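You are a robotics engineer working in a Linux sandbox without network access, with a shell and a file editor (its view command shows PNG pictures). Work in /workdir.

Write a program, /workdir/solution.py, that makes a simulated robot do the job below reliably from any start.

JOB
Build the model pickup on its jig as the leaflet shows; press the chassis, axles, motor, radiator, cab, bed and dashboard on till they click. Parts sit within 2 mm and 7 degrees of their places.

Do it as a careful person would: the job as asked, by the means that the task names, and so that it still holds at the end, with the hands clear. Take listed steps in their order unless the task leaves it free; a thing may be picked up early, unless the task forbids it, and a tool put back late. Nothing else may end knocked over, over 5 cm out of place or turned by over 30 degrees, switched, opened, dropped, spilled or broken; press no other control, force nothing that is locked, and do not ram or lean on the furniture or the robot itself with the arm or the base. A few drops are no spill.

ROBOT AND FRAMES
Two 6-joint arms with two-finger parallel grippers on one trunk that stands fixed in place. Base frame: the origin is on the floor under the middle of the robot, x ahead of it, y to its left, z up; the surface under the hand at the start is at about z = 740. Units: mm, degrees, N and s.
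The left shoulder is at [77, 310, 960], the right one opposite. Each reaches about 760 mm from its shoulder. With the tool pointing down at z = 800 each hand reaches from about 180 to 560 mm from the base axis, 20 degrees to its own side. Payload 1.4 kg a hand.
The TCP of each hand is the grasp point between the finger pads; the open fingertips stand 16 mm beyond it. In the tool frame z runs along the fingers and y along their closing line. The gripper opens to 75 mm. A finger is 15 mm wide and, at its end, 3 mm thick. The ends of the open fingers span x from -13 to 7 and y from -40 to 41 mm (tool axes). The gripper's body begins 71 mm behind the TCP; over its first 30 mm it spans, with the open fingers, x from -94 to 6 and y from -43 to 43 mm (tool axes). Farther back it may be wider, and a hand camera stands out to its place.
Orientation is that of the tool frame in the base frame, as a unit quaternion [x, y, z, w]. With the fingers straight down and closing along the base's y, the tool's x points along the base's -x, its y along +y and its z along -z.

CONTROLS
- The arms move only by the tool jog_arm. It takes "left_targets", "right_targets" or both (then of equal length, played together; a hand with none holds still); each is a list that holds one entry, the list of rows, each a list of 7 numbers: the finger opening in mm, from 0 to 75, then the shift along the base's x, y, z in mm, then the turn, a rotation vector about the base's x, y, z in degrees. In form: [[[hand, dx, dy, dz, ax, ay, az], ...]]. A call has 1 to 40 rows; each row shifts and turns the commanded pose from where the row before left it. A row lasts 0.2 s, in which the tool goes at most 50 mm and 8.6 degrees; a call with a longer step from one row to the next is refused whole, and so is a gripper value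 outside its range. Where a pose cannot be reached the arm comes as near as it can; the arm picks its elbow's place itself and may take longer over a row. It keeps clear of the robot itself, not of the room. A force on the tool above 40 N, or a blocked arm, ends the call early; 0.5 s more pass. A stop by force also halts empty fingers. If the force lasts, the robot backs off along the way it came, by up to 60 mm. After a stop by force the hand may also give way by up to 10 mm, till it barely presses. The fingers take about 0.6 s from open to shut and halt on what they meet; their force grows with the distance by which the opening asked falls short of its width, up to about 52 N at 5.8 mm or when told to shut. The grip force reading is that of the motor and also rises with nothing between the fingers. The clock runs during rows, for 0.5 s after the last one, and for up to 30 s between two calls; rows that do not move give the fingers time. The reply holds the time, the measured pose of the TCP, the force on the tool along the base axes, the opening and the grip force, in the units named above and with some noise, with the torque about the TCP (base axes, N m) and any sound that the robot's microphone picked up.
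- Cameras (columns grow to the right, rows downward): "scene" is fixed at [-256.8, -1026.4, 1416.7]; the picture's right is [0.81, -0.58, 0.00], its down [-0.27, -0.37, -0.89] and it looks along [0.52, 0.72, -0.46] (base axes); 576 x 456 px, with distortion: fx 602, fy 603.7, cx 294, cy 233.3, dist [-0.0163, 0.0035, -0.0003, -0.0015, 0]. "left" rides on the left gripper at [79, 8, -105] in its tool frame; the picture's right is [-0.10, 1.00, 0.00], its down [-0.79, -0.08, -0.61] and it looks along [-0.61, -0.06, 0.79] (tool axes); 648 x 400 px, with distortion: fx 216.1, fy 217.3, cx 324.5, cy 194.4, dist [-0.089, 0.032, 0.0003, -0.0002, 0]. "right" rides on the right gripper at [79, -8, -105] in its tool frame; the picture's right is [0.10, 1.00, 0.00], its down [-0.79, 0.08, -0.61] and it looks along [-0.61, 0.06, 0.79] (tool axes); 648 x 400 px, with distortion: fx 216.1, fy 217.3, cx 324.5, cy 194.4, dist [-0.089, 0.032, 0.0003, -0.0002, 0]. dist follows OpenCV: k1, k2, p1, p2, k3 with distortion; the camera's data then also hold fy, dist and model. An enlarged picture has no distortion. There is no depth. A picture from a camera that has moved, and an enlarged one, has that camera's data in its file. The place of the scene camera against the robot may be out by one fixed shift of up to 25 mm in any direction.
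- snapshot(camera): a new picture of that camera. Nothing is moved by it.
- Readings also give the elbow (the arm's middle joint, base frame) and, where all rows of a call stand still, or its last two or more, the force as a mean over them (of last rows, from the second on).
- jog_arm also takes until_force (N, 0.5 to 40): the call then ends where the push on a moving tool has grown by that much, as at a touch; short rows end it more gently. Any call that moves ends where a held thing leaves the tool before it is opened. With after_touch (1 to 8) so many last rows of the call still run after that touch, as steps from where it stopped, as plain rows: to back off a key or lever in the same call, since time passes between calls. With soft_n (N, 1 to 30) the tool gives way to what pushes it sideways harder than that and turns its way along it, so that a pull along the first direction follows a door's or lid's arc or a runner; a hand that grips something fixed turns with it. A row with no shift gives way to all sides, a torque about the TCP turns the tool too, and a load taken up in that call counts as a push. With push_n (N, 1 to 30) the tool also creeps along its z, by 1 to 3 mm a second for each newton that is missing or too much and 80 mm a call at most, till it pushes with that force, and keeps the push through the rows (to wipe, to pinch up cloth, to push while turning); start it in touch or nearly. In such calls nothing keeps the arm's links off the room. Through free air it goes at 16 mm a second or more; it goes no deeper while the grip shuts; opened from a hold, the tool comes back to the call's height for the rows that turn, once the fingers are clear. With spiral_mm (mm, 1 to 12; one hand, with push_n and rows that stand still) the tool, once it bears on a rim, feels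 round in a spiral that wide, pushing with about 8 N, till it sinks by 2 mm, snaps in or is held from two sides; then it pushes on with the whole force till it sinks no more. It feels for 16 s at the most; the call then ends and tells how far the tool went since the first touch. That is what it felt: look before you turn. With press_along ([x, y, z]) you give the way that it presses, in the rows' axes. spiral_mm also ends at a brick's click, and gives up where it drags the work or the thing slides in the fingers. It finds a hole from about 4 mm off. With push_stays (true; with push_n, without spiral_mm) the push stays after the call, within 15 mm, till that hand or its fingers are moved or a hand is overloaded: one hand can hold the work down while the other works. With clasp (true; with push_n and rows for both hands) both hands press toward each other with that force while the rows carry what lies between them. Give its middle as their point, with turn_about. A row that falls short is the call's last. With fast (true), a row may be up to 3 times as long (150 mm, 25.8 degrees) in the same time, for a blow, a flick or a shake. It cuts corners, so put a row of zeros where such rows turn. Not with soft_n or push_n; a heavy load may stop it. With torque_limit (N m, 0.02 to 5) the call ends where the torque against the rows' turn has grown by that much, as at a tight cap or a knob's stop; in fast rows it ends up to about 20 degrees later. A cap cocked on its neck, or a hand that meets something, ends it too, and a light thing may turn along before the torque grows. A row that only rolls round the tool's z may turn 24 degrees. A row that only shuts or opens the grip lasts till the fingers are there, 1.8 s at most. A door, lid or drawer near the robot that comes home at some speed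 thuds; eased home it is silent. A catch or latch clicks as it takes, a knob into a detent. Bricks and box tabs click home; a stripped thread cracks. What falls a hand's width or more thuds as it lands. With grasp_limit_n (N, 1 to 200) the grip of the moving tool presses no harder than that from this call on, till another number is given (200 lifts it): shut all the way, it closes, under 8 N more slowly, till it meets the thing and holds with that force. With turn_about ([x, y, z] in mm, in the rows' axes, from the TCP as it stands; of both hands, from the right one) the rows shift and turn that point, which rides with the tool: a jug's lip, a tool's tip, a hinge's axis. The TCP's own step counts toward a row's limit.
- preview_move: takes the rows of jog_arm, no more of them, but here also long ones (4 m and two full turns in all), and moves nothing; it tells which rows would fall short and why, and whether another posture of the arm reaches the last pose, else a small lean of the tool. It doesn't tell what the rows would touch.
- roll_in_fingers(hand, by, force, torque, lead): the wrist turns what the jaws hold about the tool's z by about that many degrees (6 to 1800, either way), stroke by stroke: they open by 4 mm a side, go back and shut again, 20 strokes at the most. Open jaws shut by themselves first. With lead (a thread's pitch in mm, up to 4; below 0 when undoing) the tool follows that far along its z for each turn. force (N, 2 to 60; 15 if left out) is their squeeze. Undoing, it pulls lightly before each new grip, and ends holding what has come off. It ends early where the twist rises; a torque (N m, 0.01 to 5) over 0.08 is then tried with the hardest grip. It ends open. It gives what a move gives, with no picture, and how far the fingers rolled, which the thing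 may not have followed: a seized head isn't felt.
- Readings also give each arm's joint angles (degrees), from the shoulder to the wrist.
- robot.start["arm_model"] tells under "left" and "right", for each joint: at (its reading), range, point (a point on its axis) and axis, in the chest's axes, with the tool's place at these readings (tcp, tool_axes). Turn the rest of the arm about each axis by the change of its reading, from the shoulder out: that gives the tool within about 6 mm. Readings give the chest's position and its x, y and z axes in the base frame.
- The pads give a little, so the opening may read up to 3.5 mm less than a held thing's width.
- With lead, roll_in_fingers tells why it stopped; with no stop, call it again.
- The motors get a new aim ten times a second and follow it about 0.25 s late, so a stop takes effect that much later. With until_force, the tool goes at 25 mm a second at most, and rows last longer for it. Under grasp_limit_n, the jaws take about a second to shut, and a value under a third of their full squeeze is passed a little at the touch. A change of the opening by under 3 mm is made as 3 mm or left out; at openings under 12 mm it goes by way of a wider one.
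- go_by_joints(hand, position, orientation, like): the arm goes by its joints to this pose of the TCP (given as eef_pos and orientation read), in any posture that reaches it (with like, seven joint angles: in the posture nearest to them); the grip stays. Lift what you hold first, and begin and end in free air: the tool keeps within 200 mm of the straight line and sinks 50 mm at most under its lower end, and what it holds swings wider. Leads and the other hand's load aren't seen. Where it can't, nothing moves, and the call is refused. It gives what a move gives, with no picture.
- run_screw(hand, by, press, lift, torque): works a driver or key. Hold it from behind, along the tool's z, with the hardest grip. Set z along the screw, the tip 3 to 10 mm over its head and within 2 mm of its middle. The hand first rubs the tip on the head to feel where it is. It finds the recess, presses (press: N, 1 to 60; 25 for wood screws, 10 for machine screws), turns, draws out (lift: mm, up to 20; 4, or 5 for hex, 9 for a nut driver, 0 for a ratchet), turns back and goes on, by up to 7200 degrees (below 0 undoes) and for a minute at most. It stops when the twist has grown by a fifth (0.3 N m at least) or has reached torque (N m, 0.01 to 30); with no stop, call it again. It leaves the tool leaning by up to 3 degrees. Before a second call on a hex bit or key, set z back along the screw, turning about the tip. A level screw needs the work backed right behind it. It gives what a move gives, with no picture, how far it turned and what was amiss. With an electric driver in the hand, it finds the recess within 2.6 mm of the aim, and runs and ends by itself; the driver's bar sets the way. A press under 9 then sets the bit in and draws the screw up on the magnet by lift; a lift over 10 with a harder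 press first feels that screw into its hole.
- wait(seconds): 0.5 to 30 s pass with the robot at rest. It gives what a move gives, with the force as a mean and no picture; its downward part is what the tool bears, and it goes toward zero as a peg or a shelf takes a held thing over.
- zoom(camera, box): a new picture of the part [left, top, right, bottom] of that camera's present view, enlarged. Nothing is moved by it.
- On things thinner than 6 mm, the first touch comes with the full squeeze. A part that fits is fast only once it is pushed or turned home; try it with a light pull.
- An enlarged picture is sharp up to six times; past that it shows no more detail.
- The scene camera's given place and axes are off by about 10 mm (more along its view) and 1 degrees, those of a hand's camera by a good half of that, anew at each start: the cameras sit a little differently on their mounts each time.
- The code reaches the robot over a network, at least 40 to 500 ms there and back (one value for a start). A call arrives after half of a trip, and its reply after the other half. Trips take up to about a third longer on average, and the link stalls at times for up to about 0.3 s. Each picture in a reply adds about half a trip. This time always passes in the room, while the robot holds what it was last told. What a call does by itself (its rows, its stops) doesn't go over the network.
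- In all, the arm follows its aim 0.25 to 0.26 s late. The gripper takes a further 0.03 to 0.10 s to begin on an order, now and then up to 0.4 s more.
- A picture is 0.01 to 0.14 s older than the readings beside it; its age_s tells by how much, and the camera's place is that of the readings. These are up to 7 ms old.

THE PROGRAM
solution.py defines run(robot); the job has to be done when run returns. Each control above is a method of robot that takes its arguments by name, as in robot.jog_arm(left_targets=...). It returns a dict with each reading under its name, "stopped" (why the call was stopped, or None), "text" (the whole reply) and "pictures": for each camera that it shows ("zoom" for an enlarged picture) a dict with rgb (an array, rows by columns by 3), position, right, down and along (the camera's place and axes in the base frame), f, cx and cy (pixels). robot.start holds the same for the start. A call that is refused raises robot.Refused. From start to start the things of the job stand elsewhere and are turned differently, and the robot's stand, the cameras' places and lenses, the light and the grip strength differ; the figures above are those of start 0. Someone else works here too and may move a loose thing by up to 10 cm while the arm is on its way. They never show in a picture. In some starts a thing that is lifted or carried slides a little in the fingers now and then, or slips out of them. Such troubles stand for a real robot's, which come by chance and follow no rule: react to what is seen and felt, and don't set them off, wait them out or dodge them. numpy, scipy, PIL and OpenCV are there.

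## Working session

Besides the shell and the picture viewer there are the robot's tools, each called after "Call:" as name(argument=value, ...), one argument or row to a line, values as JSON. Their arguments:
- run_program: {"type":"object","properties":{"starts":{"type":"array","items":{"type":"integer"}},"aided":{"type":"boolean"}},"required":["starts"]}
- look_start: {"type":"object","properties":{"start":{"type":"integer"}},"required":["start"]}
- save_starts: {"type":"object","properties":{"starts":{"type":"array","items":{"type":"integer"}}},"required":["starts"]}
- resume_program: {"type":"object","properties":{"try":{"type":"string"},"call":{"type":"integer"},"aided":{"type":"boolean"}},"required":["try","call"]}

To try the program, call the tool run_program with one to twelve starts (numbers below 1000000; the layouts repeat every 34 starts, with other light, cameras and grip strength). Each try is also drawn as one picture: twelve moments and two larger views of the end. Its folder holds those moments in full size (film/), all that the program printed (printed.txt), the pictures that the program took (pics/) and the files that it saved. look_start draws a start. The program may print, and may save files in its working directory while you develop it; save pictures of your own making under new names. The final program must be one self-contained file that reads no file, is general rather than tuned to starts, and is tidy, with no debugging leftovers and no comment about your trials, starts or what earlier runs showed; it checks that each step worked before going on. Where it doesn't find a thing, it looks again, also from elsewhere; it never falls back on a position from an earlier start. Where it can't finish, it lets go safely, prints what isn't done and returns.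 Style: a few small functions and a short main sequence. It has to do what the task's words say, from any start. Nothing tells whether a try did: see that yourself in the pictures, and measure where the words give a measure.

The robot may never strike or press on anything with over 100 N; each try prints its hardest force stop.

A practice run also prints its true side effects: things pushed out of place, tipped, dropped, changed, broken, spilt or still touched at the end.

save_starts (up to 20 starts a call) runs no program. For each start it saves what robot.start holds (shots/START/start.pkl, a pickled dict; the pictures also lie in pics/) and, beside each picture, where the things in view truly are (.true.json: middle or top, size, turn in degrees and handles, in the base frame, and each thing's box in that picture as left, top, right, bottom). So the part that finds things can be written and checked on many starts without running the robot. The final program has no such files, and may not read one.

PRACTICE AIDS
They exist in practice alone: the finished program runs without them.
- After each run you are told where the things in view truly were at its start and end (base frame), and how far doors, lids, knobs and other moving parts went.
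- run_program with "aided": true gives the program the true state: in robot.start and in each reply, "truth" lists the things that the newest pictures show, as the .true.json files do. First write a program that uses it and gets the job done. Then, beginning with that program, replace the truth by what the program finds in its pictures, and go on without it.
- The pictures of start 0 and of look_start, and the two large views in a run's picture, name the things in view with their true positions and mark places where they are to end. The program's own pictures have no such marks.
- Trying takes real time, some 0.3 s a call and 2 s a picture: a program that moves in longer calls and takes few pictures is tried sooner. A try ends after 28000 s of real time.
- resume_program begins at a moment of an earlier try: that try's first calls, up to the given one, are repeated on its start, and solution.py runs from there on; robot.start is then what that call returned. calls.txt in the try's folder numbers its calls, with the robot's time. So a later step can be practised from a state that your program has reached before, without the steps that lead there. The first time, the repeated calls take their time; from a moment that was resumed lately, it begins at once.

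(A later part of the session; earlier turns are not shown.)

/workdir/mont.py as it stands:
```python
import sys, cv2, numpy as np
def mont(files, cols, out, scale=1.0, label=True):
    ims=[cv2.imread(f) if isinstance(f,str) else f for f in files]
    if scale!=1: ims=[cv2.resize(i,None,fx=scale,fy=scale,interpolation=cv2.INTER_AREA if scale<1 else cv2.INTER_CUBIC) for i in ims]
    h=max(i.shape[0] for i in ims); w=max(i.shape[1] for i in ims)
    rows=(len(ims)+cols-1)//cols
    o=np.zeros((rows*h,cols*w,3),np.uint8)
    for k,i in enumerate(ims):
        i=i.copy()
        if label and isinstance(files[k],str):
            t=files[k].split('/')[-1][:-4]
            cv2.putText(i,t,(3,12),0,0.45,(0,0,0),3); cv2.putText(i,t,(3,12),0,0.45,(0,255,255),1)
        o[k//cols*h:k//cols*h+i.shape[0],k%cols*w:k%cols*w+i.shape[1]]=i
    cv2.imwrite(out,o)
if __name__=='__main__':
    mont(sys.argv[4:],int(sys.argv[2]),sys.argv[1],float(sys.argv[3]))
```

Call:
run_program(
  starts=[38,40,41,44,48,51],
)

```text
start 38: the program ran to its end; ended at 2262 s after 1485 calls; force stops 0; side effects: none; picture: runs/040_start38/film.png
truly, at the start (base frame, mm): chrome truck bumper middle [263.0, 122.0, 748.0], turned 1.0 degrees; whitewall wheel middle [434.0, 211.0, 773.0], turned -90.0 degrees; whitewall wheel middle [480.0, 211.0, 773.0], turned -90.0 degrees; chrome truck bumper middle [433.0, 60.0, 754.0], turned -11.0 degrees; whitewall wheel middle [526.0, 211.0, 773.0], turned -90.0 degrees; whitewall wheel middle [572.0, 211.0, 773.0], turned -90.0 degrees; tan bucket seat middle [291.0, -62.0, 763.0], turned -129.0 degrees; tan bucket seat middle [357.0, -246.0, 763.0], turned 84.0 degrees; chrome windshield middle [453.0, -278.0, 761.0],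 turned -161.0 degrees; chrome roll bar middle [471.0, -470.0, 763.0], turned -127.0 degrees; white fuel tank middle [337.0, -463.0, 754.0], turned -79.0 degrees; black chassis middle [373.0, -90.0, 754.0], turned -90.0 degrees; gray axle middle [543.0, 85.0, 751.0], turned -90.0 degrees; gray axle middle [321.0, 57.0, 751.0], turned -88.0 degrees; yellow truck motor middle [451.0, 143.0, 765.0], turned -23.0 degrees; chrome radiator shell middle [365.0, 94.0, 753.0], turned -71.0 degrees
truly, at the end (base frame, mm): chrome truck bumper middle [263.0, 122.0, 748.0], turned 1.0 degrees; whitewall wheel middle [460.0, -178.0, 793.0], turned -90.0 degrees; whitewall wheel middle [460.0, 8.0, 793.0], turned -90.0 degrees; chrome truck bumper middle [503.0, 29.0, 796.0], turned -90.0 degrees; whitewall wheel middle [545.0, 8.0, 793.0], turned -90.0 degrees; whitewall wheel middle [545.0, -178.0, 793.0], turned 90.0 degrees; tan bucket seat middle [516.0, -119.0, 815.0], turned -90.0 degrees; tan bucket seat middle [489.0, -119.0, 815.0], turned -90.0 degrees; chrome windshield middle [503.0, -79.0, 842.0], turned 90.0 degrees; chrome roll bar middle [502.0, -151.0, 828.0], turned 90.0 degrees; white fuel tank middle [502.0, -180.0, 818.0], turned -90.0 degrees; black chassis middle [503.0, -90.0, 786.0], turned -90.0 degrees; gray axle middle [503.0, 8.0, 793.0], turned -90.0 degrees; gray axle middle [503.0, -178.0, 793.0], turned -90.0 degrees; yellow truck motor middle [503.0, -43.0, 807.0], turned -90.0 degrees; chrome radiator shell middle [503.0, -9.0, 809.0], turned -90.0 degrees
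seat: the arm has no free way
bumper: the jig has moved
bumper: the jig is not to be seen
bumper: the jig is not to be seen
bumper: the jig is not to be seen
bumper: the jig is not to be seen

start 40: the program ran to its end; ended at 879 s after 778 calls; force stops 0; side effects: none; picture: runs/040_start40/film.png
truly, at the start (base frame, mm): chrome truck bumper middle [252.0, 392.0, 754.0], turned -173.0 degrees; whitewall wheel middle [384.0, 361.0, 773.0], turned -90.0 degrees; whitewall wheel middle [430.0, 361.0, 773.0], turned -90.0 degrees; chrome truck bumper middle [296.0, 330.0, 754.0], turned -90.0 degrees; whitewall wheel middle [476.0, 361.0, 773.0], turned -90.0 degrees; whitewall wheel middle [522.0, 361.0, 773.0], turned -90.0 degrees; tan bucket seat middle [375.0, 173.0, 763.0], turned -102.0 degrees; tan bucket seat middle [545.0, 126.0, 763.0], turned 114.0 degrees; chrome windshield middle [383.0, 70.0, 761.0], turned -30.0 degrees; chrome roll bar middle [453.0, -245.0, 769.0], turned 17.0 degrees; white fuel tank middle [598.0, -222.0, 760.0], turned -17.0 degrees; black chassis middle [323.0, 60.0, 754.0], turned -90.0 degrees; gray axle middle [505.0, 222.0, 751.0], turned -134.0 degrees; gray axle middle [393.0, 244.0, 751.0], turned -41.0 degrees; yellow truck motor middle [264.0, 173.0, 765.0], turned -86.0 degrees; chrome radiator shell middle [228.0, 79.0, 751.0], turned -162.0 degrees
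truly, at the end (base frame, mm): chrome truck bumper middle [252.0, 392.0, 754.0], turned -173.0 degrees; whitewall wheel middle [384.0, 361.0, 773.0], turned -90.0 degrees; whitewall wheel middle [430.0, 361.0, 773.0], turned -90.0 degrees; chrome truck bumper middle [296.0, 330.0, 754.0], turned -90.0 degrees; whitewall wheel middle [476.0, 361.0, 773.0], turned -90.0 degrees; whitewall wheel middle [522.0, 361.0, 773.0], turned -90.0 degrees; tan bucket seat middle [373.0, 173.0, 763.0], turned -101.0 degrees; tan bucket seat middle [545.0, 126.0, 763.0], turned 114.0 degrees; chrome windshield middle [383.0, 70.0, 761.0], turned -30.0 degrees; chrome roll bar middle [453.0, -245.0, 769.0], turned 17.0 degrees; white fuel tank middle [598.0, -222.0, 760.0], turned -17.0 degrees; black chassis middle [404.0, 67.0, 770.0], turned -92.0 degrees; gray axle middle [505.0, 222.0, 751.0], turned -134.0 degrees; gray axle middle [393.0, 244.0, 751.0], turned -41.0 degrees; yellow truck motor middle [264.0, 173.0, 765.0], turned -86.0 degrees; chrome radiator shell middle [228.0, 79.0, 751.0], turned -161.0 degrees
chassis: the jig has moved
chassis: it does not go onto its pegs
chassis: the jig has moved
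chassis: the jig is not to be seen
chassis: the jig is not to be seen
chassis: the jig is not to be seen

start 41: the program ran to its end; ended at 1552 s after 1065 calls; force stops 0; side effects: none; picture: runs/040_start41/film.png
truly, at the start (base frame, mm): chrome truck bumper middle [325.0, 237.0, 751.0], turned 12.0 degrees; whitewall wheel middle [484.0, 261.0, 773.0], turned -90.0 degrees; whitewall wheel middle [530.0, 261.0, 773.0], turned -90.0 degrees; chrome truck bumper middle [350.0, 35.0, 754.0], turned 164.0 degrees; whitewall wheel middle [576.0, 261.0, 773.0], turned -90.0 degrees; whitewall wheel middle [622.0, 261.0, 773.0], turned -90.0 degrees; tan bucket seat middle [494.0, 1.0, 763.0], turned 91.0 degrees; tan bucket seat middle [589.0, -226.0, 763.0], turned -50.0 degrees; chrome windshield middle [309.0, -181.0, 743.0], turned -11.0 degrees; chrome roll bar middle [465.0, -343.0, 769.0], turned 151.0 degrees; white fuel tank middle [341.0, -362.0, 760.0], turned -34.0 degrees; black chassis middle [423.0, -40.0, 754.0], turned -90.0 degrees; gray axle middle [556.0, 121.0, 751.0], turned 85.0 degrees; gray axle middle [593.0, 199.0, 751.0], turned 105.0 degrees; yellow truck motor middle [478.0, 197.0, 765.0], turned 89.0 degrees; chrome radiator shell middle [434.0, 128.0, 753.0], turned -92.0 degrees
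truly, at the end (base frame, mm): chrome truck bumper middle [325.0, 237.0, 751.0], turned 12.0 degrees; whitewall wheel middle [511.0, -128.0, 793.0], turned -89.0 degrees; whitewall wheel middle [510.0, 58.0, 793.0], turned -90.0 degrees; chrome truck bumper middle [350.0, 35.0, 754.0], turned 164.0 degrees; whitewall wheel middle [595.0, 58.0, 793.0], turned -90.0 degrees; whitewall wheel middle [595.0, -127.0, 793.0], turned -89.0 degrees; tan bucket seat middle [567.0, -69.0, 815.0], turned -89.0 degrees; tan bucket seat middle [540.0, -69.0, 815.0], turned -90.0 degrees; chrome windshield middle [309.0, -181.0, 743.0], turned -11.0 degrees; chrome roll bar middle [465.0, -343.0, 769.0], turned 151.0 degrees; white fuel tank middle [341.0, -362.0, 760.0], turned -34.0 degrees; black chassis middle [553.0, -40.0, 786.0], turned -90.0 degrees; gray axle middle [553.0, 58.0, 793.0], turned 90.0 degrees; gray axle middle [553.0, -128.0, 793.0], turned 91.0 degrees; yellow truck motor middle [553.0, 7.0, 807.0], turned -89.0 degrees; chrome radiator shell middle [553.0, 41.0, 809.0], turned -89.0 degrees
radiator: it is no longer where it was
windshield: the fingers find no way to take it
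windshield: the fingers find no way to take it
windshield: the fingers find no way to take it
windshield: the fingers find no way to take it
windshield: the fingers find no way to take it

start 44: the program ran to its end; ended at 1219 s after 940 calls; force stops 0; side effects: none; picture: runs/040_start44/film.png
truly, at the start (base frame, mm): chrome truck bumper middle [374.0, 292.0, 752.0], turned 21.0 degrees; whitewall wheel middle [384.0, 211.0, 773.0], turned -90.0 degrees; whitewall wheel middle [430.0, 211.0, 773.0], turned -90.0 degrees; chrome truck bumper middle [272.0, 168.0, 754.0], turned -145.0 degrees; whitewall wheel middle [476.0, 211.0, 773.0], turned -90.0 degrees; whitewall wheel middle [522.0, 211.0, 773.0], turned -90.0 degrees; tan bucket seat middle [377.0, -57.0, 763.0], turned -83.0 degrees; tan bucket seat middle [374.0, -205.0, 763.0], turned -155.0 degrees; chrome windshield middle [277.0, -349.0, 761.0], turned 172.0 degrees; chrome roll bar middle [243.0, -379.0, 769.0], turned 169.0 degrees; white fuel tank middle [353.0, -418.0, 760.0], turned 40.0 degrees; black chassis middle [282.0, -40.0, 754.0], turned -90.0 degrees; gray axle middle [363.0, 140.0, 751.0], turned -74.0 degrees; gray axle middle [502.0, 94.0, 751.0], turned -141.0 degrees; yellow truck motor middle [394.0, 54.0, 765.0], turned 60.0 degrees; chrome radiator shell middle [542.0, -131.0, 753.0], turned -15.0 degrees
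truly, at the end (base frame, mm): chrome truck bumper middle [374.0, 292.0, 752.0], turned 21.0 degrees; whitewall wheel middle [411.0, -178.0, 793.0], turned -90.0 degrees; whitewall wheel middle [411.0, 8.0, 793.0], turned -90.0 degrees; chrome truck bumper middle [272.0, 168.0, 754.0], turned -145.0 degrees; whitewall wheel middle [496.0, 8.0, 793.0], turned -90.0 degrees; whitewall wheel middle [495.0, -178.0, 793.0], turned -90.0 degrees; chrome windshield middle [277.0, -349.0, 761.0], turned 172.0 degrees; chrome roll bar middle [243.0, -379.0, 769.0], turned 169.0 degrees; white fuel tank middle [353.0, -418.0, 760.0], turned 40.0 degrees; black chassis middle [453.0, -90.0, 786.0], turned -90.0 degrees; gray axle middle [453.0, -178.0, 793.0], turned -90.0 degrees; gray axle middle [453.0, 8.0, 793.0], turned -90.0 degrees; yellow truck motor middle [453.0, -43.0, 807.0], turned -89.0 degrees; chrome radiator shell middle [453.0, -9.0, 809.0], turned -90.0 degrees; red pickup bed middle [571.0, -406.0, 759.0], turned 133.0 degrees; red dashboard middle [251.0, -251.0, 754.0], turned -74.0 degrees
chassis: it is no longer where it was
chassis: the arm has no free way
chassis: the arm has no free way
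chassis: the arm has no free way
chassis: the arm has no free way
chassis: the arm has no free way

start 48: the program ran to its end; ended at 831 s after 611 calls; force stops 0; side effects: none; picture: runs/040_start48/film.png
truly, at the start (base frame, mm): chrome truck bumper middle [388.0, 418.0, 754.0], turned -84.0 degrees; whitewall wheel middle [334.0, 361.0, 773.0], turned -90.0 degrees; whitewall wheel middle [380.0, 361.0, 773.0], turned -90.0 degrees; chrome truck bumper middle [197.0, 312.0, 754.0], turned 27.0 degrees; whitewall wheel middle [426.0, 361.0, 773.0], turned -90.0 degrees; whitewall wheel middle [472.0, 361.0, 773.0], turned -90.0 degrees; tan bucket seat middle [212.0, -57.0, 763.0], turned -67.0 degrees; tan bucket seat middle [337.0, 124.0, 763.0], turned -32.0 degrees; chrome windshield middle [405.0, -156.0, 761.0], turned 14.0 degrees; chrome roll bar middle [291.0, -239.0, 769.0], turned -36.0 degrees; white fuel tank middle [352.0, -229.0, 760.0], turned -141.0 degrees; black chassis middle [273.0, 60.0, 754.0], turned -90.0 degrees; gray axle middle [495.0, 122.0, 751.0], turned 0.0 degrees; gray axle middle [443.0, 287.0, 751.0], turned -90.0 degrees; yellow truck motor middle [333.0, 255.0, 765.0], turned -90.0 degrees; chrome radiator shell middle [221.0, 235.0, 753.0], turned 35.0 degrees
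truly, at the end (base frame, mm): chrome truck bumper middle [388.0, 418.0, 754.0], turned -84.0 degrees; whitewall wheel middle [361.0, -28.0, 793.0], turned -90.0 degrees; whitewall wheel middle [361.0, 158.0, 793.0], turned -90.0 degrees; chrome truck bumper middle [197.0, 312.0, 754.0], turned 27.0 degrees; whitewall wheel middle [445.0, 158.0, 793.0], turned -90.0 degrees; whitewall wheel middle [445.0, -28.0, 793.0], turned -90.0 degrees; tan bucket seat middle [212.0, -57.0, 763.0], turned -67.0 degrees; tan bucket seat middle [337.0, 124.0, 763.0], turned -32.0 degrees; chrome windshield middle [405.0, -156.0, 761.0], turned 14.0 degrees; chrome roll bar middle [291.0, -239.0, 769.0], turned -36.0 degrees; white fuel tank middle [352.0, -229.0, 760.0], turned -141.0 degrees; black chassis middle [403.0, 60.0, 786.0], turned -90.0 degrees; gray axle middle [403.0, 158.0, 793.0], turned 90.0 degrees; gray axle middle [403.0, -28.0, 793.0], turned -90.0 degrees; yellow truck motor middle [403.0, 107.0, 807.0], turned -90.0 degrees; chrome radiator shell middle [235.0, 179.0, 753.0], turned 38.0 degrees
radiator: the arm has no free way
radiator: the arm has no free way
radiator: the arm has no free way
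radiator: the arm has no free way
radiator: the arm has no free way
radiator: the arm has no free way

start 51: the program ran to its end; ended at 1472 s after 1203 calls; force stops 0; side effects: none; picture: runs/040_start51/film.png
truly, at the start (base frame, mm): chrome truck bumper middle [313.0, 318.0, 754.0], turned 99.0 degrees; whitewall wheel middle [334.0, 261.0, 773.0], turned -90.0 degrees; whitewall wheel middle [380.0, 261.0, 773.0], turned -90.0 degrees; chrome truck bumper middle [335.0, 142.0, 754.0], turned 4.0 degrees; whitewall wheel middle [426.0, 261.0, 773.0], turned -90.0 degrees; whitewall wheel middle [472.0, 261.0, 773.0], turned -90.0 degrees; tan bucket seat middle [343.0, -200.0, 763.0], turned 54.0 degrees; tan bucket seat middle [330.0, -291.0, 763.0], turned 133.0 degrees; chrome windshield middle [487.0, -306.0, 761.0], turned -73.0 degrees; chrome roll bar middle [420.0, -311.0, 769.0], turned 62.0 degrees; white fuel tank middle [202.0, -316.0, 760.0], turned -163.0 degrees; black chassis middle [273.0, -40.0, 754.0], turned -90.0 degrees; gray axle middle [486.0, -12.0, 751.0], turned 164.0 degrees; gray axle middle [443.0, 187.0, 751.0], turned -90.0 degrees; yellow truck motor middle [445.0, 128.0, 765.0], turned -122.0 degrees; chrome radiator shell middle [375.0, 106.0, 753.0], turned -147.0 degrees
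truly, at the end (base frame, mm): chrome truck bumper middle [313.0, 318.0, 754.0], turned 99.0 degrees; whitewall wheel middle [360.0, -128.0, 793.0], turned -90.0 degrees; whitewall wheel middle [361.0, 58.0, 793.0], turned -90.0 degrees; chrome truck bumper middle [440.0, 169.0, 754.0], turned 59.0 degrees; whitewall wheel middle [446.0, 58.0, 793.0], turned -90.0 degrees; whitewall wheel middle [445.0, -128.0, 793.0], turned -90.0 degrees; tan bucket seat middle [343.0, -200.0, 763.0], turned 54.0 degrees; tan bucket seat middle [330.0, -291.0, 763.0], turned 133.0 degrees; chrome windshield middle [487.0, -306.0, 761.0], turned -73.0 degrees; chrome roll bar middle [420.0, -311.0, 769.0], turned 62.0 degrees; white fuel tank middle [202.0, -316.0, 760.0], turned -163.0 degrees; black chassis middle [403.0, -40.0, 786.0], turned -90.0 degrees; gray axle middle [403.0, 58.0, 793.0], turned 90.0 degrees; gray axle middle [403.0, -128.0, 793.0], turned -90.0 degrees; yellow truck motor middle [403.0, 7.0, 807.0], turned -90.0 degrees; chrome radiator shell middle [375.0, 106.0, 753.0], turned -147.0 degrees
Not built in: radiator, cab, seat, seat, dashboard, windshield, bed, tank, roll bar, bumper, bumper.
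```

```bash
cd /workdir; for s in 38 40 41 44 48 51; do echo "== $s"; grep -E "MISHAP|!!|END|GIVE|NONE|UNSURE|stock|False" runs/040_start$s/log.txt | cut -c1-210 | head -24; done
```

```text
== 38
  stock 1 take_stock 123s missing [] clutter 1987 jig q74 (215,0); rack q67 (216,299); chassis q71 (85,0); axle q80 (33,146); axle q79 (255,174); wheel q72 (284,300); wheel q71 (238,300); wheel q69 (191,301); w
    creep enter 2 [-2.9  2.1 -7. ] False
  inspect 60 radiator False q0.78 [  31.1 -209.8   20.4] up1.00 [0. 0. 0. 0. 0. 0.] 2 views 7s 
  stock 62 look_around 14s missing [] clutter 1987 radiator q57 (-6,-258) up0.95
  MISHAP 811 the arm has no free way ['carry', 'pick', 'travel', '<genexpr>', 'way_to']
  inspect 109 tank True q0.46 [  49.9 -372.8    8.9] up1.00 [ 0.9  0.  -0.9 -0.4 -0.3 -0.2] 2 views 9s UNSURE
  MISHAP 1301 the jig has moved ['height_in', 'see_truck']
  MISHAP 1339 the jig is not to be seen ['find_truck']
  MISHAP 1377 the jig is not to be seen ['find_truck']
  MISHAP 1413 the jig is not to be seen ['find_truck']
  MISHAP 1449 the jig is not to be seen ['find_truck']
  MISHAP 1485 the jig is not to be seen ['find_truck']
GIVE UP
== 40
  stock 1 take_stock 110s missing [] clutter 3170 jig q72 (215,0); rack q66 (215,300); chassis q71 (85,0); axle q75 (155,183); axle q72 (267,161); wheel q67 (238,301); wheel q65 (283,301); wheel q70 (192,301); 
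  MISHAP 236 the jig has moved ['carry', 'mount', 'see_truck']
    creep enter 1 [2.2 2.2 7.5] False
  MISHAP 506 it does not go onto its pegs ['carry', 'mount']
  MISHAP 578 the jig has moved ['height_in', 'see_truck']
  MISHAP 631 the jig is not to be seen ['find_truck']
  MISHAP 679 the jig is not to be seen ['find_truck']
  MISHAP 727 the jig is not to be seen ['find_truck']
  MISHAP 778 the jig is not to be seen ['find_truck']
GIVE UP
== 41
  stock 1 take_stock 86s missing [] clutter 5707 jig q74 (215,0); rack q65 (216,299); chassis q69 (85,0); axle q78 (255,238); axle q80 (218,160); wheel q70 (237,301); wheel q75 (192,300); wheel q67 (284,300); w
    creep enter 1 [-2.2 -0.9 -7.4] False
  MISHAP 703 it is no longer where it was ['carry', 'pick']
    creep enter 1 [-3.7  1.8 -6.2] False
  plan windshield NONE 5.0s
  MISHAP 1035 the fingers find no way to take it ['make_room']
  plan windshield NONE 4.4s
  MISHAP 1041 the fingers find no way to take it ['make_room']
  plan windshield NONE 4.3s
  MISHAP 1047 the fingers find no way to take it ['make_room']
  plan windshield NONE 4.3s
  MISHAP 1053 the fingers find no way to take it ['make_room']
  plan windshield NONE 4.2s
  MISHAP 1059 the fingers find no way to take it ['make_room']
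  plan windshield NONE 4.5s
  MISHAP 1065 the fingers find no way to take it ['make_room']
GIVE UP
== 44
  stock 1 take_stock 118s missing [] clutter 12021 jig q75 (215,0); rack q63 (214,300); chassis q72 (44,50); axle q79 (264,184); axle q80 (125,230); wheel q68 (284,301); wheel q66 (237,301); wheel q70 (145,301)
  MISHAP 172 it is no longer where it was ['carry', 'pick']
  MISHAP 176 the arm has no free way ['locate', 'inspect', 'look_closely', 'go_and_look', 'travel', '<genexpr>', 'way_to']
  MISHAP 179 the arm has no free way ['locate', 'inspect', 'look_closely', 'go_and_look', 'travel', '<genexpr>', 'way_to']
  MISHAP 187 the arm has no free way ['locate', 'inspect', 'look_closely', 'go_and_look', 'travel', '<genexpr>', 'way_to']
  MISHAP 195 the arm has no free way ['locate', 'inspect', 'look_closely', 'go_and_look', 'travel', '<genexpr>', 'way_to']
  MISHAP 203 the arm has no free way ['locate', 'inspect', 'look_closely', 'go_and_look', 'travel', '<genexpr>', 'way_to']
    fit 45 see_truck q0.65 [-1.3  1.3 -0.1  0.   0.  -0.1] at slot [-1.4  1.3] UNSURE
    fit 46 height_in q0.87 [ 1.  -0.3 -0.9 -0.1 -0.1  0.4] UNSURE
    fit 61 see_load q0.68 [-0.  -0.   0.9  0.1 -0.2  0.2] UNSURE
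  MISHAP 940 the arm has no free way ['carry', 'pick', 'travel', '<genexpr>', 'way_to']
GIVE UP
== 48
  stock 1 take_stock 134s missing [] clutter 9244 jig q74 (215,0); rack q69 (215,300); chassis q77 (85,0); axle q78 (306,61); axle q76 (255,227); wheel q71 (282,301); wheel q74 (192,301); wheel q72 (238,301); w
  inspect 50 radiator False q0.68 [ 33.8 175.1   6.9] up-0.00 [0. 0. 0. 0. 0. 0.] 2 views 9s 
  stock 52 look_around 18s missing [] clutter 9244 radiator q74 (46,118) up-0.00
  MISHAP 563 the arm has no free way ['locate', 'inspect', 'look_closely', 'go_and_look', 'travel', '<genexpr>', 'way_to']
  MISHAP 571 the arm has no free way ['locate', 'inspect', 'look_closely', 'go_and_look', 'travel', '<genexpr>', 'way_to']
  MISHAP 579 the arm has no free way ['locate', 'inspect', 'look_closely', 'go_and_look', 'travel', '<genexpr>', 'way_to']
  MISHAP 587 the arm has no free way ['locate', 'inspect', 'look_closely', 'go_and_look', 'travel', '<genexpr>', 'way_to']
  MISHAP 595 the arm has no free way ['locate', 'inspect', 'look_closely', 'go_and_look', 'travel', '<genexpr>', 'way_to']
  MISHAP 603 the arm has no free way ['locate', 'inspect', 'look_closely', 'go_and_look', 'travel', '<genexpr>', 'way_to']
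  MISHAP 611 the arm has no free way ['locate', 'inspect', 'look_closely', 'go_and_look', 'travel', '<genexpr>', 'way_to']
GIVE UP
== 51
  stock 1 take_stock 120s missing [] clutter 8341 jig q76 (215,0); rack q61 (206,299); chassis q73 (85,0); axle q76 (298,27); axle q77 (255,227); wheel q73 (284,301); wheel q72 (238,301); wheel q75 (192,301); w
  plan radiator NONE 4.2s
  plan radiator NONE 3.6s
  plan radiator NONE 3.7s
  plan radiator NONE 3.8s
  plan radiator NONE 3.8s
  plan radiator NONE 4.0s
  plan radiator NONE 3.5s
  plan radiator NONE 3.2s
  plan radiator NONE 3.7s
  plan radiator NONE 3.7s
  plan radiator NONE 3.8s
  plan radiator NONE 4.2s
  plan radiator NONE 3.8s
  plan radiator NONE 4.6s
  plan radiator NONE 3.8s
  plan radiator NONE 3.3s
  plan radiator NONE 3.5s
  plan radiator NONE 3.4s
  plan radiator NONE 3.5s
  plan radiator NONE 3.2s
  plan radiator NONE 3.3s
  plan radiator NONE 3.4s
  plan radiator NONE 3.5s
```

```bash
cd /workdir && sed -n 2,200p runs/040_start40/log.txt | cut -c1-230 | head -75; grep -h "^END" runs/040_start51/log.txt
```

```text
  stock 1 take_stock 110s missing [] clutter 3170 jig q72 (215,0); rack q66 (215,300); chassis q71 (85,0); axle q75 (155,183); axle q72 (267,161); wheel q67 (238,301); wheel q65 (283,301); wheel q70 (192,301); wheel q73 (146,300);
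  inspect 1 jig True q0.72 [215.3   0.4  19. ] up1.00 [ 0.1  0.3  0.  -0.  -0.   0. ] 4 views 20s 
jig [215.3   0.4   0. ] [-0.  0. 90.]
STEP 0 chassis call 183 clock 209 real 157
  inspect 2 chassis True q0.76 [85.3  0.2  8.5] up1.00 [ 0.2  0.1  0.3  0.1 -0.1  0. ] 2 views 7s 
  plan chassis left w43.6 o[14, 14] -90/0>-90/0 last m50,26 1.2s
    fit 3 pick q0.72 [-0.1 -0.1 -0.2  0.3  0.1 -0.1] 
    creep pick 3 [ 0.2 -0.4  1. ] True
    fit 4 see_load q0.68 [ 0.4 -0.1 -0.3 -0.1 -0.1  0.3] 
    picked 215 gap 43.2 held [ 0.5  0.4  0.9 -0.1  0.1 -0.3]
    fit 5 see_load q0.75 [ 0.  -0.1 -0.5 -0.4 -0.   0. ] 
    fit 6 see_truck q0.38 [-3.7 -0.3 -0.   0.   0.   1.4] at slot [-3.7 -0.3] 
    fit 7 see_load q0.72 [ 0.  -0.1 -0.6 -0.4 -0.   0. ] 
    creep set_down 1 [-0.5  1.1  0.2] True
  MISHAP 236 the jig has moved ['carry', 'mount', 'see_truck']
    fit 8 find_truck q0.69 [-0.3 -0.4 -0.  -0.  -0.   0. ] 
    fit 9 find_truck q0.69 [ 0.   0.  -0.  -0.  -0.   0.7] 
    fit 10 find_truck q0.63 [-0.1  0.1 -0.  -0.   0.   0.8] 
    fit 11 find_truck q0.42 [-0.2 -0.  -0.  -0.  -0.  -0.7] 
    fit 12 find_truck q0.40 [-0.2  0.3 -0.  -0.  -0.  -0.7] 
    fit 13 find_truck q0.36 [ 0.  -0.3  0.  -0.  -0.  -0.5] 
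    fit 14 find_truck q0.34 [ 0.  -0.6  0.   0.  -0.  -0.5] 
    fit 15 find_truck q0.66 [ 0.1 -0.1 -0.  -0.   0.  -0. ] 
  inspect 16 chassis True q0.78 [85.3  2.7  7.8] up1.00 [ 0.1  0.9 -0.2  0.2 -0.1 -0. ] 2 views 8s 
  plan chassis right w43.6 o[14, 14] 90/20>90/20 last m59,14 0.0s
    fit 17 pick q0.71 [-0.1  0.  -0.  -0.2  0.  -0.1] 
    creep pick 1 [-0.9  0.   0.4] True
    fit 18 see_load q0.69 [ 0.   0.8  0.4  0.1 -0.   0.1] 
    picked 341 gap 42.9 held [-0.  -0.1  0.3 -0.  -0.1 -0.1]
    fit 19 see_load q0.65 [-0.   0.7 -0.4  0.1 -0.  -0. ] 
    fit 20 see_truck q0.55 [-0.4  1.1 -0.  -0.  -0.  -0.2] at slot [-0.4  1.1] 
    creep enter 1 [-0.3  0.3 -0.4] True
    creep enter 3 [-0.4  0.2 -1.3] True
    push enter 361 F0:6.1/-0(0.4,0.5) F7:6.1/7(-0.9,-0.1) F7:6.3/7(-1.1,0.2) F7:6.2/8(-1.3,0.4)
    fit 21 see_load q0.67 [-0.1  0.8 -0.4  0.1  0.   0. ] 
    fit 22 see_truck q0.63 [-4.7  0.1 -0.  -0.   0.   0.5] at slot [-4.7  0.1] 
    creep enter 1 [-0.7 -0.2  0.4] True
    creep enter 5 [0.5 0.2 0.9] True
    push enter 382 F0:5.9/1(0.8,0.5) F7:5.5/8(-0.6,0.4) F7:5.5/7(-0.9,0.6) F7:5.5/7(-0.7,0.5)
    fit 23 see_load q0.67 [ 0.  -0.  -0.  -0.2  0.   0. ] 
    fit 24 see_truck q0.62 [-2.4 -0.1 -0.  -0.   0.   0.3] at slot [-2.4 -0.1] 
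    creep enter 5 [ 0.1  0.3 -0.1] True
    creep enter 1 [-0.1 -0.2  1.4] True
    push enter 401 F0:5.5/1(0.8,0.1) F7:5.5/9(-0.2,-0.4) F7:6.1/9(-0.1,-0.4) F7:5.7/8(-0.1,-0.5)
    fit 25 see_load q0.69 [-0.  -0.1  0.2  0.3  0.   0. ] 
    fit 26 see_truck q0.66 [-3.2 -0.  -0.  -0.   0.   0.3] at slot [-3.2 -0. ] 
    creep enter 3 [-0.2  0.   1.4] True
    creep enter 3 [-0.1  0.  -0.2] True
    push enter 418 F0:6.9/0(0.4,0.5) F7:5.9/8(-0.0,-0.4) F7:6.6/7(-0.5,0.4) F7:6.1/8(-0.8,0.4)
    fit 27 see_load q0.68 [0.  0.1 0.  0.  0.  0. ] 
    fit 28 see_truck q0.66 [-2.7 -0.1 -0.  -0.  -0.   0.3] at slot [-2.7 -0.1] 
    creep enter 1 [-0.3  0.4 -0.5] True
    creep enter 4 [-0.3  0.4  1. ] True
    push enter 434 F0:5.9/1(0.3,0.8) F7:5.6/8(-0.5,0.1) F7:5.6/8(-0.9,0.6) F7:5.5/7(-0.5,0.2)
    fit 29 see_load q0.68 [ 0.  -0.1  0.  -0.4 -0.  -0. ] 
    fit 30 see_truck q0.59 [-1.4 -0.  -0.  -0.  -0.   0.2] at slot [-1.4 -0. ] 
    creep enter 1 [-0.3 -0.9  0.5] True
    creep enter 1 [2.2 2.2 7.5] False
    push enter 454 F0:5.5/1(1.5,1.4) F7:5.3/9(0.8,0.8) F7:5.1/8(0.4,1.2) F7:5.1/9(-0.1,1.8)
    fit 31 see_load q0.69 [-0.  -0.  -0.1 -1.2 -0.   0.1] 
    fit 32 see_truck q0.58 [-1.1  2.5  0.  -0.   0.   0.5] at slot [-1.1  2.5] 
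    creep enter 2 [-0.9  0.2 -0.5] True
    creep enter 4 [0.1 0.3 0.9] True
    push enter 476 F0:5.3/-0(0.4,0.2) F7:5.4/9(-0.6,-0.2) F7:5.3/8(-0.2,-0.5) F7:5.6/10(-0.4,-0.0)
    fit 33 see_load q0.68 [ 0.   0.1  0.2  0.2 -0.  -0. ] 
    fit 34 see_truck q0.61 [-3.1 -2.3  0.   0.  -0.   0.3] at slot [-3.1 -2.3] 
    creep enter 1 [ 0.1 -0.6  0.6] True
    creep enter 5 [ 0.1 -0.5  0.2] True
    push enter 498 F0:5.3/-1(0.1,-0.1) F7:5.3/8(-0.1,-0.4) F7:5.6/7(-0.2,-0.3) F7:5.6/8(-0.5,-0.2)
    fit 35 see_load q0.69 [ 0.  -0.3  0.   0.2 -0.   0. ] 
    creep set_down 1 [-1.2 -1.2 -0.5] True
  MISHAP 506 it does not go onto its pegs ['carry', 'mount']
  inspect 36 chassis True q0.78 [84.9  1.4  7.9] up1.00 [ 0.8 -0.9 -0.1  0.2 -0.2  0. ] 2 views 8s 
  plan chassis left w43.6 o[14, 14] -90/20>-88/20 last m49,50 0.2s
    fit 37 pick q0.72 [-0.2 -0.6  0.1 -0.2 -0.  -0. ] 
END call 1203 clock 1472 real 1022 cpu 238 MB 532
```

```bash
cd /workdir && cd runs/040_start40/o && python ../../../mont.py /tmp/a.png 3 0.8 006_*_0.jpg 020_*_0.jpg 022_*_0.jpg 024_*_0.jpg 019_*_0.jpg 021_*_0.jpg
```

```text
(no output)
```

View /tmp/a.png

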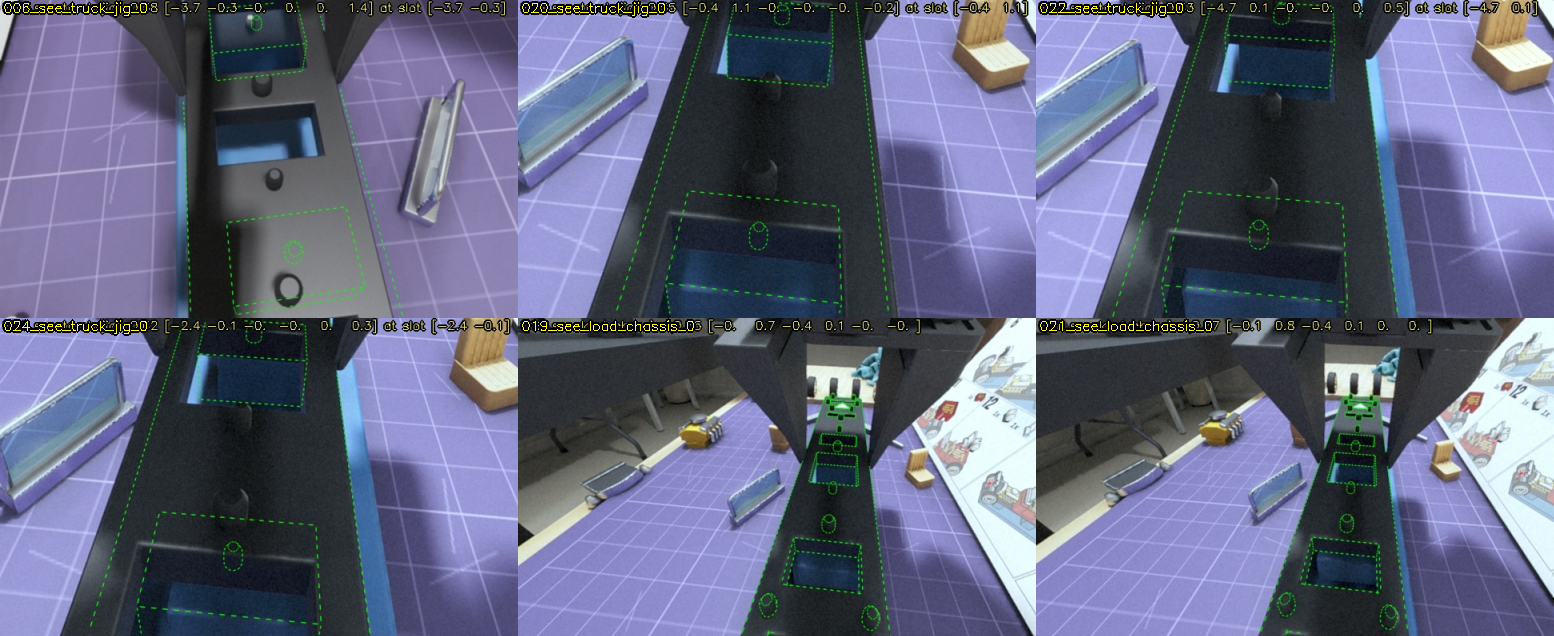

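```bash
cd /workdir && for s in 38 41 44 48 51; do echo "== $s"; grep -E "see_truck|^STEP" runs/040_start$s/log.txt | grep -v MISHAP | sed -E 's/STEP [0-9]+ ([a-z]+).*/| \1/; s/.*fit ([0-9]+) see_truck q0.([0-9]+).*at slot (\[.*\]).*/q\2\3/' | tr -d '\n' | tr -s ' '; echo; done; tail -32 runs/040_start38/log.txt | cut -c1-150 | head -24
```

```text
== 38
| chassisq65[-5.9 1.3]q61[ 5.2 -0.7]| axleq72[ 0.6 -0.7]| axleq68[0.2 0.1]| wheelq74[ 0.7 -0.1]q74[-0.3 -0.3]| wheelq78[ 0. -0.1]q78[-0.3 0.3]| wheelq63[0. 0.2]q72[-1.3 0.4]| wheelq71[1.2 0.8]q74[-0.5 -0.2]| motorq79[-0.6 -0.2]| radiatorq69[-0.6 -0. ]| cabq61[-0.4 -0.1]| seatq69[ 0.3 -0.5]q67[-0. -0.1]| seatq70[-0.1 0.5]q69[-0.1 -0.5]| dashboardq65[ 0. -0.1]| windshieldq61[ 0.1 -0.2]q63[-0.2 -0.1]| bedq72[-0.1 0.3]| tankq71[0.1 0.1]q69[-0. 0.]| rollq70[-0. -0.1]q68[-0.2 -0.1]| bumperq68[-1.3 0.5]q62[-0.7 0.1]q55[-2.9 0.4]q47[-1.4 0.7]q31[-0.2 5.2]
== 41
| chassisq62[0. 0.2]q53[-0. -0.8]| axleq74[0.1 0.4]| axleq77[0.4 0.4]| wheelq77[0.5 0.3]q73[-0.5 -0.3]| wheelq70[ 0.1 -0. ]q74[-0.2 0.3]| wheelq68[-0.9 0.3]q76[-0.7 0.2]| wheelq68[0.2 0.5]q69[-0.1 0.2]| motorq77[ 0.3 -0.2]| radiatorq75[ 0.1 -0.2]| cabq66[ 0.7 -0.8]| seatq70[-1.1 1. ]q69[-0.1 -0. ]| seatq73[0.2 0.2]q71[-0. -0.1]| dashboardq70[ 0.6 -0.7]| windshield
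== 44
| chassis fit 8 see_truck qnan [0. 0. 0. 0. 0. 0.] at slot [0. 0.] | axleq74[0.1 0.1]| axleq72[-0.2 0.4]| wheelq78[ 0.4 -0.1]q75[-0.5 -0.3]| wheelq73[0.1 0.2]q70[-0. 0.1]| wheelq74[-0.2 -0.1]q72[-0.8 0.5]| wheelq61[-0.2 0.1]q65[-1.4 1.3]q72[ 1.4 -1.5]| motorq74[-0.2 0.3]| radiatorq73[-0.2 0. ]| cabq64[-0. -0.5]| seatq74[-0.2 0.5]q73[-0.1 0.2]| seatq74[-0. 0.1]q75[0. 0.1]| dashboard
== 48
| chassisq67[-0.5 0.1]| axleq76[0.8 0.4]| axleq76[-0.1 0.5]| wheelq77[0.6 0.1]q75[-0.3 -0.1]| wheelq75[ 0.1 -0.1]q80[-0.1 0.2]| wheelq77[0.3 0.1]q78[-0.2 0.1]| wheelq72[-0. 0.]q75[0.1 0.3]| motorq78[-0.1 -0.2]| radiator
== 51
| chassisq59[-0.6 0. ]| axleq77[0.2 0.1]| axleq75[0. 0.3]| wheelq77[ 0.3 -0.1]q78[-0.2 -0.2]| wheelq75[-0.1 0. ]q81[0.2 0.1]| wheelq76[-0.1 -0.1]q76[-0.6 0.2]| wheelq71[0.3 0.1]q78[-0. 0.3]| motorq81[-0. -0.1]| radiator
    fit 150 find_truck q0.30 [-3.7 -1.1  0.  -0.  -0.  -0.9] 
    fit 151 find_truck q0.34 [-2.7 -7.1 -0.   0.   0.  -1.7] 
    fit 152 find_truck q0.28 [-3.3 -4.3 -0.  -0.   0.   1.1] 
    fit 153 find_truck q0.32 [-9.5 -4.5 -0.  -0.   0.  -0.5] 
    fit 154 find_truck q0.29 [ 3.7 -7.8  0.   0.   0.   1.4] 
    fit 155 find_truck q0.29 [-1.5 -1.4 -0.   0.   0.   1.2] 
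  MISHAP 1377 the jig is not to be seen ['find_truck']
    fit 156 find_truck q0.34 [-8.1  0.7  0.  -0.   0.   2.1] 
    fit 157 find_truck q0.32 [-9.  -7.  -0.   0.   0.  -0.1] 
    fit 158 find_truck q0.35 [-2.4  5.4 -0.   0.   0.  -1.4] 
    fit 159 find_truck q0.32 [-9.4  4.8 -0.   0.   0.   0.6] 
    fit 160 find_truck q0.35 [-2.3  2.6  0.   0.   0.  -1.2] 
    fit 161 find_truck q0.27 [-3.5 -7.4 -0.  -0.  -0.   1.1] 
    fit 162 find_truck q0.31 [-2.6  3.5  0.  -0.   0.   0.6] 
  MISHAP 1413 the jig is not to be seen ['find_truck']
    fit 163 find_truck q0.33 [-8.   1.1  0.  -0.  -0.   2.3] 
    fit 164 find_truck q0.29 [-4.   4.3  0.   0.  -0.  -0.7] 
    fit 165 find_truck q0.35 [-2.4 -5.3 -0.   0.   0.  -1.4] 
    fit 166 find_truck q0.30 [-2.6  5.8  0.  -0.   0.   0.4] 
    fit 167 find_truck q0.33 [-9.8 -0.9 -0.   0.   0.   0. ] 
    fit 168 find_truck q0.31 [ 4.7 -9.4  0.   0.  -0.   0. ] 
    fit 169 find_truck q0.31 [-3.  -0.   0.   0.   0.  -1.8] 
  MISHAP 1449 the jig is not to be seen ['find_truck']
    fit 170 find_truck q0.36 [-8.2  0.7  0.  -0.  -0.   2.1] 
```

```bash
cd /workdir && awk '/^STEP 1[78] bumper/{f=1} f' runs/040_start38/log.txt | head -36 | cut -c1-200; cd runs/040_start38/o; ls | grep jpg | sed -n '/^12[4-9]\|^13[0-9]/p' | tr '\n' ' '
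```

```text
STEP 17 bumper call 1076 clock 1651 real 1045
  inspect 123 bumper True q0.77 [144.6 150.6   8.5] up1.00 [-0.1  0.5  0.8  0.4 -0.4 -0. ] 2 views 12s 
  plan bumper left w11.6 o[14, 14] 79/1>30/0 regrip [ 90.2 179.7] m11,46 5.5s
    fit 124 pick q0.79 [-0.2 -0.1 -0.  -0.  -0.  -0.1] 
    creep pick 2 [0.1 0.1 0.3] True
    fit 125 see_load q0.78 [-0.2  0.  -0.   0.2  0.2  0. ] 
    picked 1113 gap 11.4 held [-0.   0.2  0.4 -0.2 -0.1 -0. ]
    fit 126 see_load q0.72 [ 0.  -0.  -0.1 -0.1  0.1 -0.1] 
    creep set_down 1 [-0.5  0.4  0.1] True
  inspect 127 bumper True q0.75 [ 89.  181.6   8.3] up1.00 [ 0.3 -0.2  0.1 -1.1 -0.8  0.2] 2 views 8s 
  plan bumper left w11.6 o[14, 3] 30/20>0/20 last m53,33 0.3s
    fit 128 pick q0.70 [-0.5 -0.2  0.1  0.3  0.2 -0.2] 
    creep pick 4 [-0.3  0.4 -0.4] True
    fit 129 see_load q0.72 [ 0.3  0.4  0.5 -0.   0.4  0.2] 
    picked 1159 gap 11.1 held [-0.7  0.1 -0.9 -0.2  0.4 -0.2]
    fit 130 see_load q0.74 [ 0.7  0.  -0.3  0.1  0.1 -0. ] 
    fit 131 see_truck q0.68 [-0.2  0.5  0.   0.  -0.   0.5] at slot [-1.3  0.5] 
    creep enter 1 [ 0.5 -0.2 -0.8] True
    creep enter 4 [ 0.2 -0.2 -1.8] True
    push enter 1174 F0:5.5/2(-0.2,-0.3) F7:0.8/7(-1.7,-0.0) F12:1.3/12(-2.8,-0.5)
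    fit 132 see_truck q0.62 [-1.1  0.1  0.   0.  -0.  -0.2] at slot [-0.7  0.1] 
    fit 133 height_in q0.77 [-0.   0.4  1.2  0.6 -1.  -0.2] 
    fit 134 height_in q0.52 [ 1.2  0.8  1.5 -0.3  1.6 -1.5] 
    creep press_home 1 [-1.   0.3  0.9] True
    push press_home 1212 F0:-1.1/1(-0.8,0.3) F12:-1.7/12(-1.9,2.5)
    fit 135 see_truck q0.55 [-3.1  0.4  0.   0.  -0.  -0.1] at slot [-2.9  0.4] 
    fit 136 height_in q0.51 [ 1.  -0.3  1.5  0.3  0.1 -0.2] 
    fit 137 height_in q0.60 [ 1.7 -0.1  1.6 -2.1 -0.3 -0.1] 
    creep press_home 2 [1.2 0.4 1. ] True
    push press_home 1255 F0:-0.7/3(-0.4,1.2) F12:-0.8/11(-1.0,2.9)
    fit 138 see_truck q0.47 [-0.6  0.7  0.   0.   0.   0.4] at slot [-1.4  0.7] 
    fit 139 height_in q0.56 [ 0.3 -0.5  2.7 -0.4  0.7 -0.4] 
    fit 140 height_in q0.59 [ 0.3 -0.8  3.7 -0.8 -0.  -0.8] 
    creep press_home 2 [-1.2 -0.1 -1.8] True
    push press_home 1293 F0:2.6/1(-0.4,-0.4) F12:2.7/10(-1.5,1.1)
    fit 141 see_truck q0.31 [ 0.7  5.2  0.   0.  -0.   0.5] at slot [-0.2  5.2] 
124_pick_bumper_0.jpg 125_see_load_bumper_0.jpg 126_see_load_bumper_0.jpg 127_inspect_bumper_0.jpg 127_inspect_bumper_1.jpg 128_pick_bumper_0.jpg 129_see_load_bumper_0.jpg 130_see_load_bumper_0.jpg 131_see_truck_jig_0.jpg 132_see_truck_jig_0.jpg 133_height_in_bumper_0.jpg 134_height_in_bumper_0.jpg 134_height_in_bumper_1.jpg 134_height_in_bumper_2.jpg 135_see_truck_jig_0.jpg 136_height_in_bumper_0.jpg 137_height_in_bumper_0.jpg 137_height_in_bumper_1.jpg 137_height_in_bumper_2.jpg 138_see_truck_jig_0.jpg 139_height_in_bumper_0.jpg 
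```

```bash
cd /workdir/runs/040_start38/o && python ../../../mont.py /tmp/a.png 3 0.8 131_*_0.jpg 132_*_0.jpg 134_*_1.jpg 135_*_0.jpg 137_*_1.jpg 140_*_1.jpg 141_*_0.jpg 142_*_0.jpg 142_*_1.jpg
```

```text
(no output)
```

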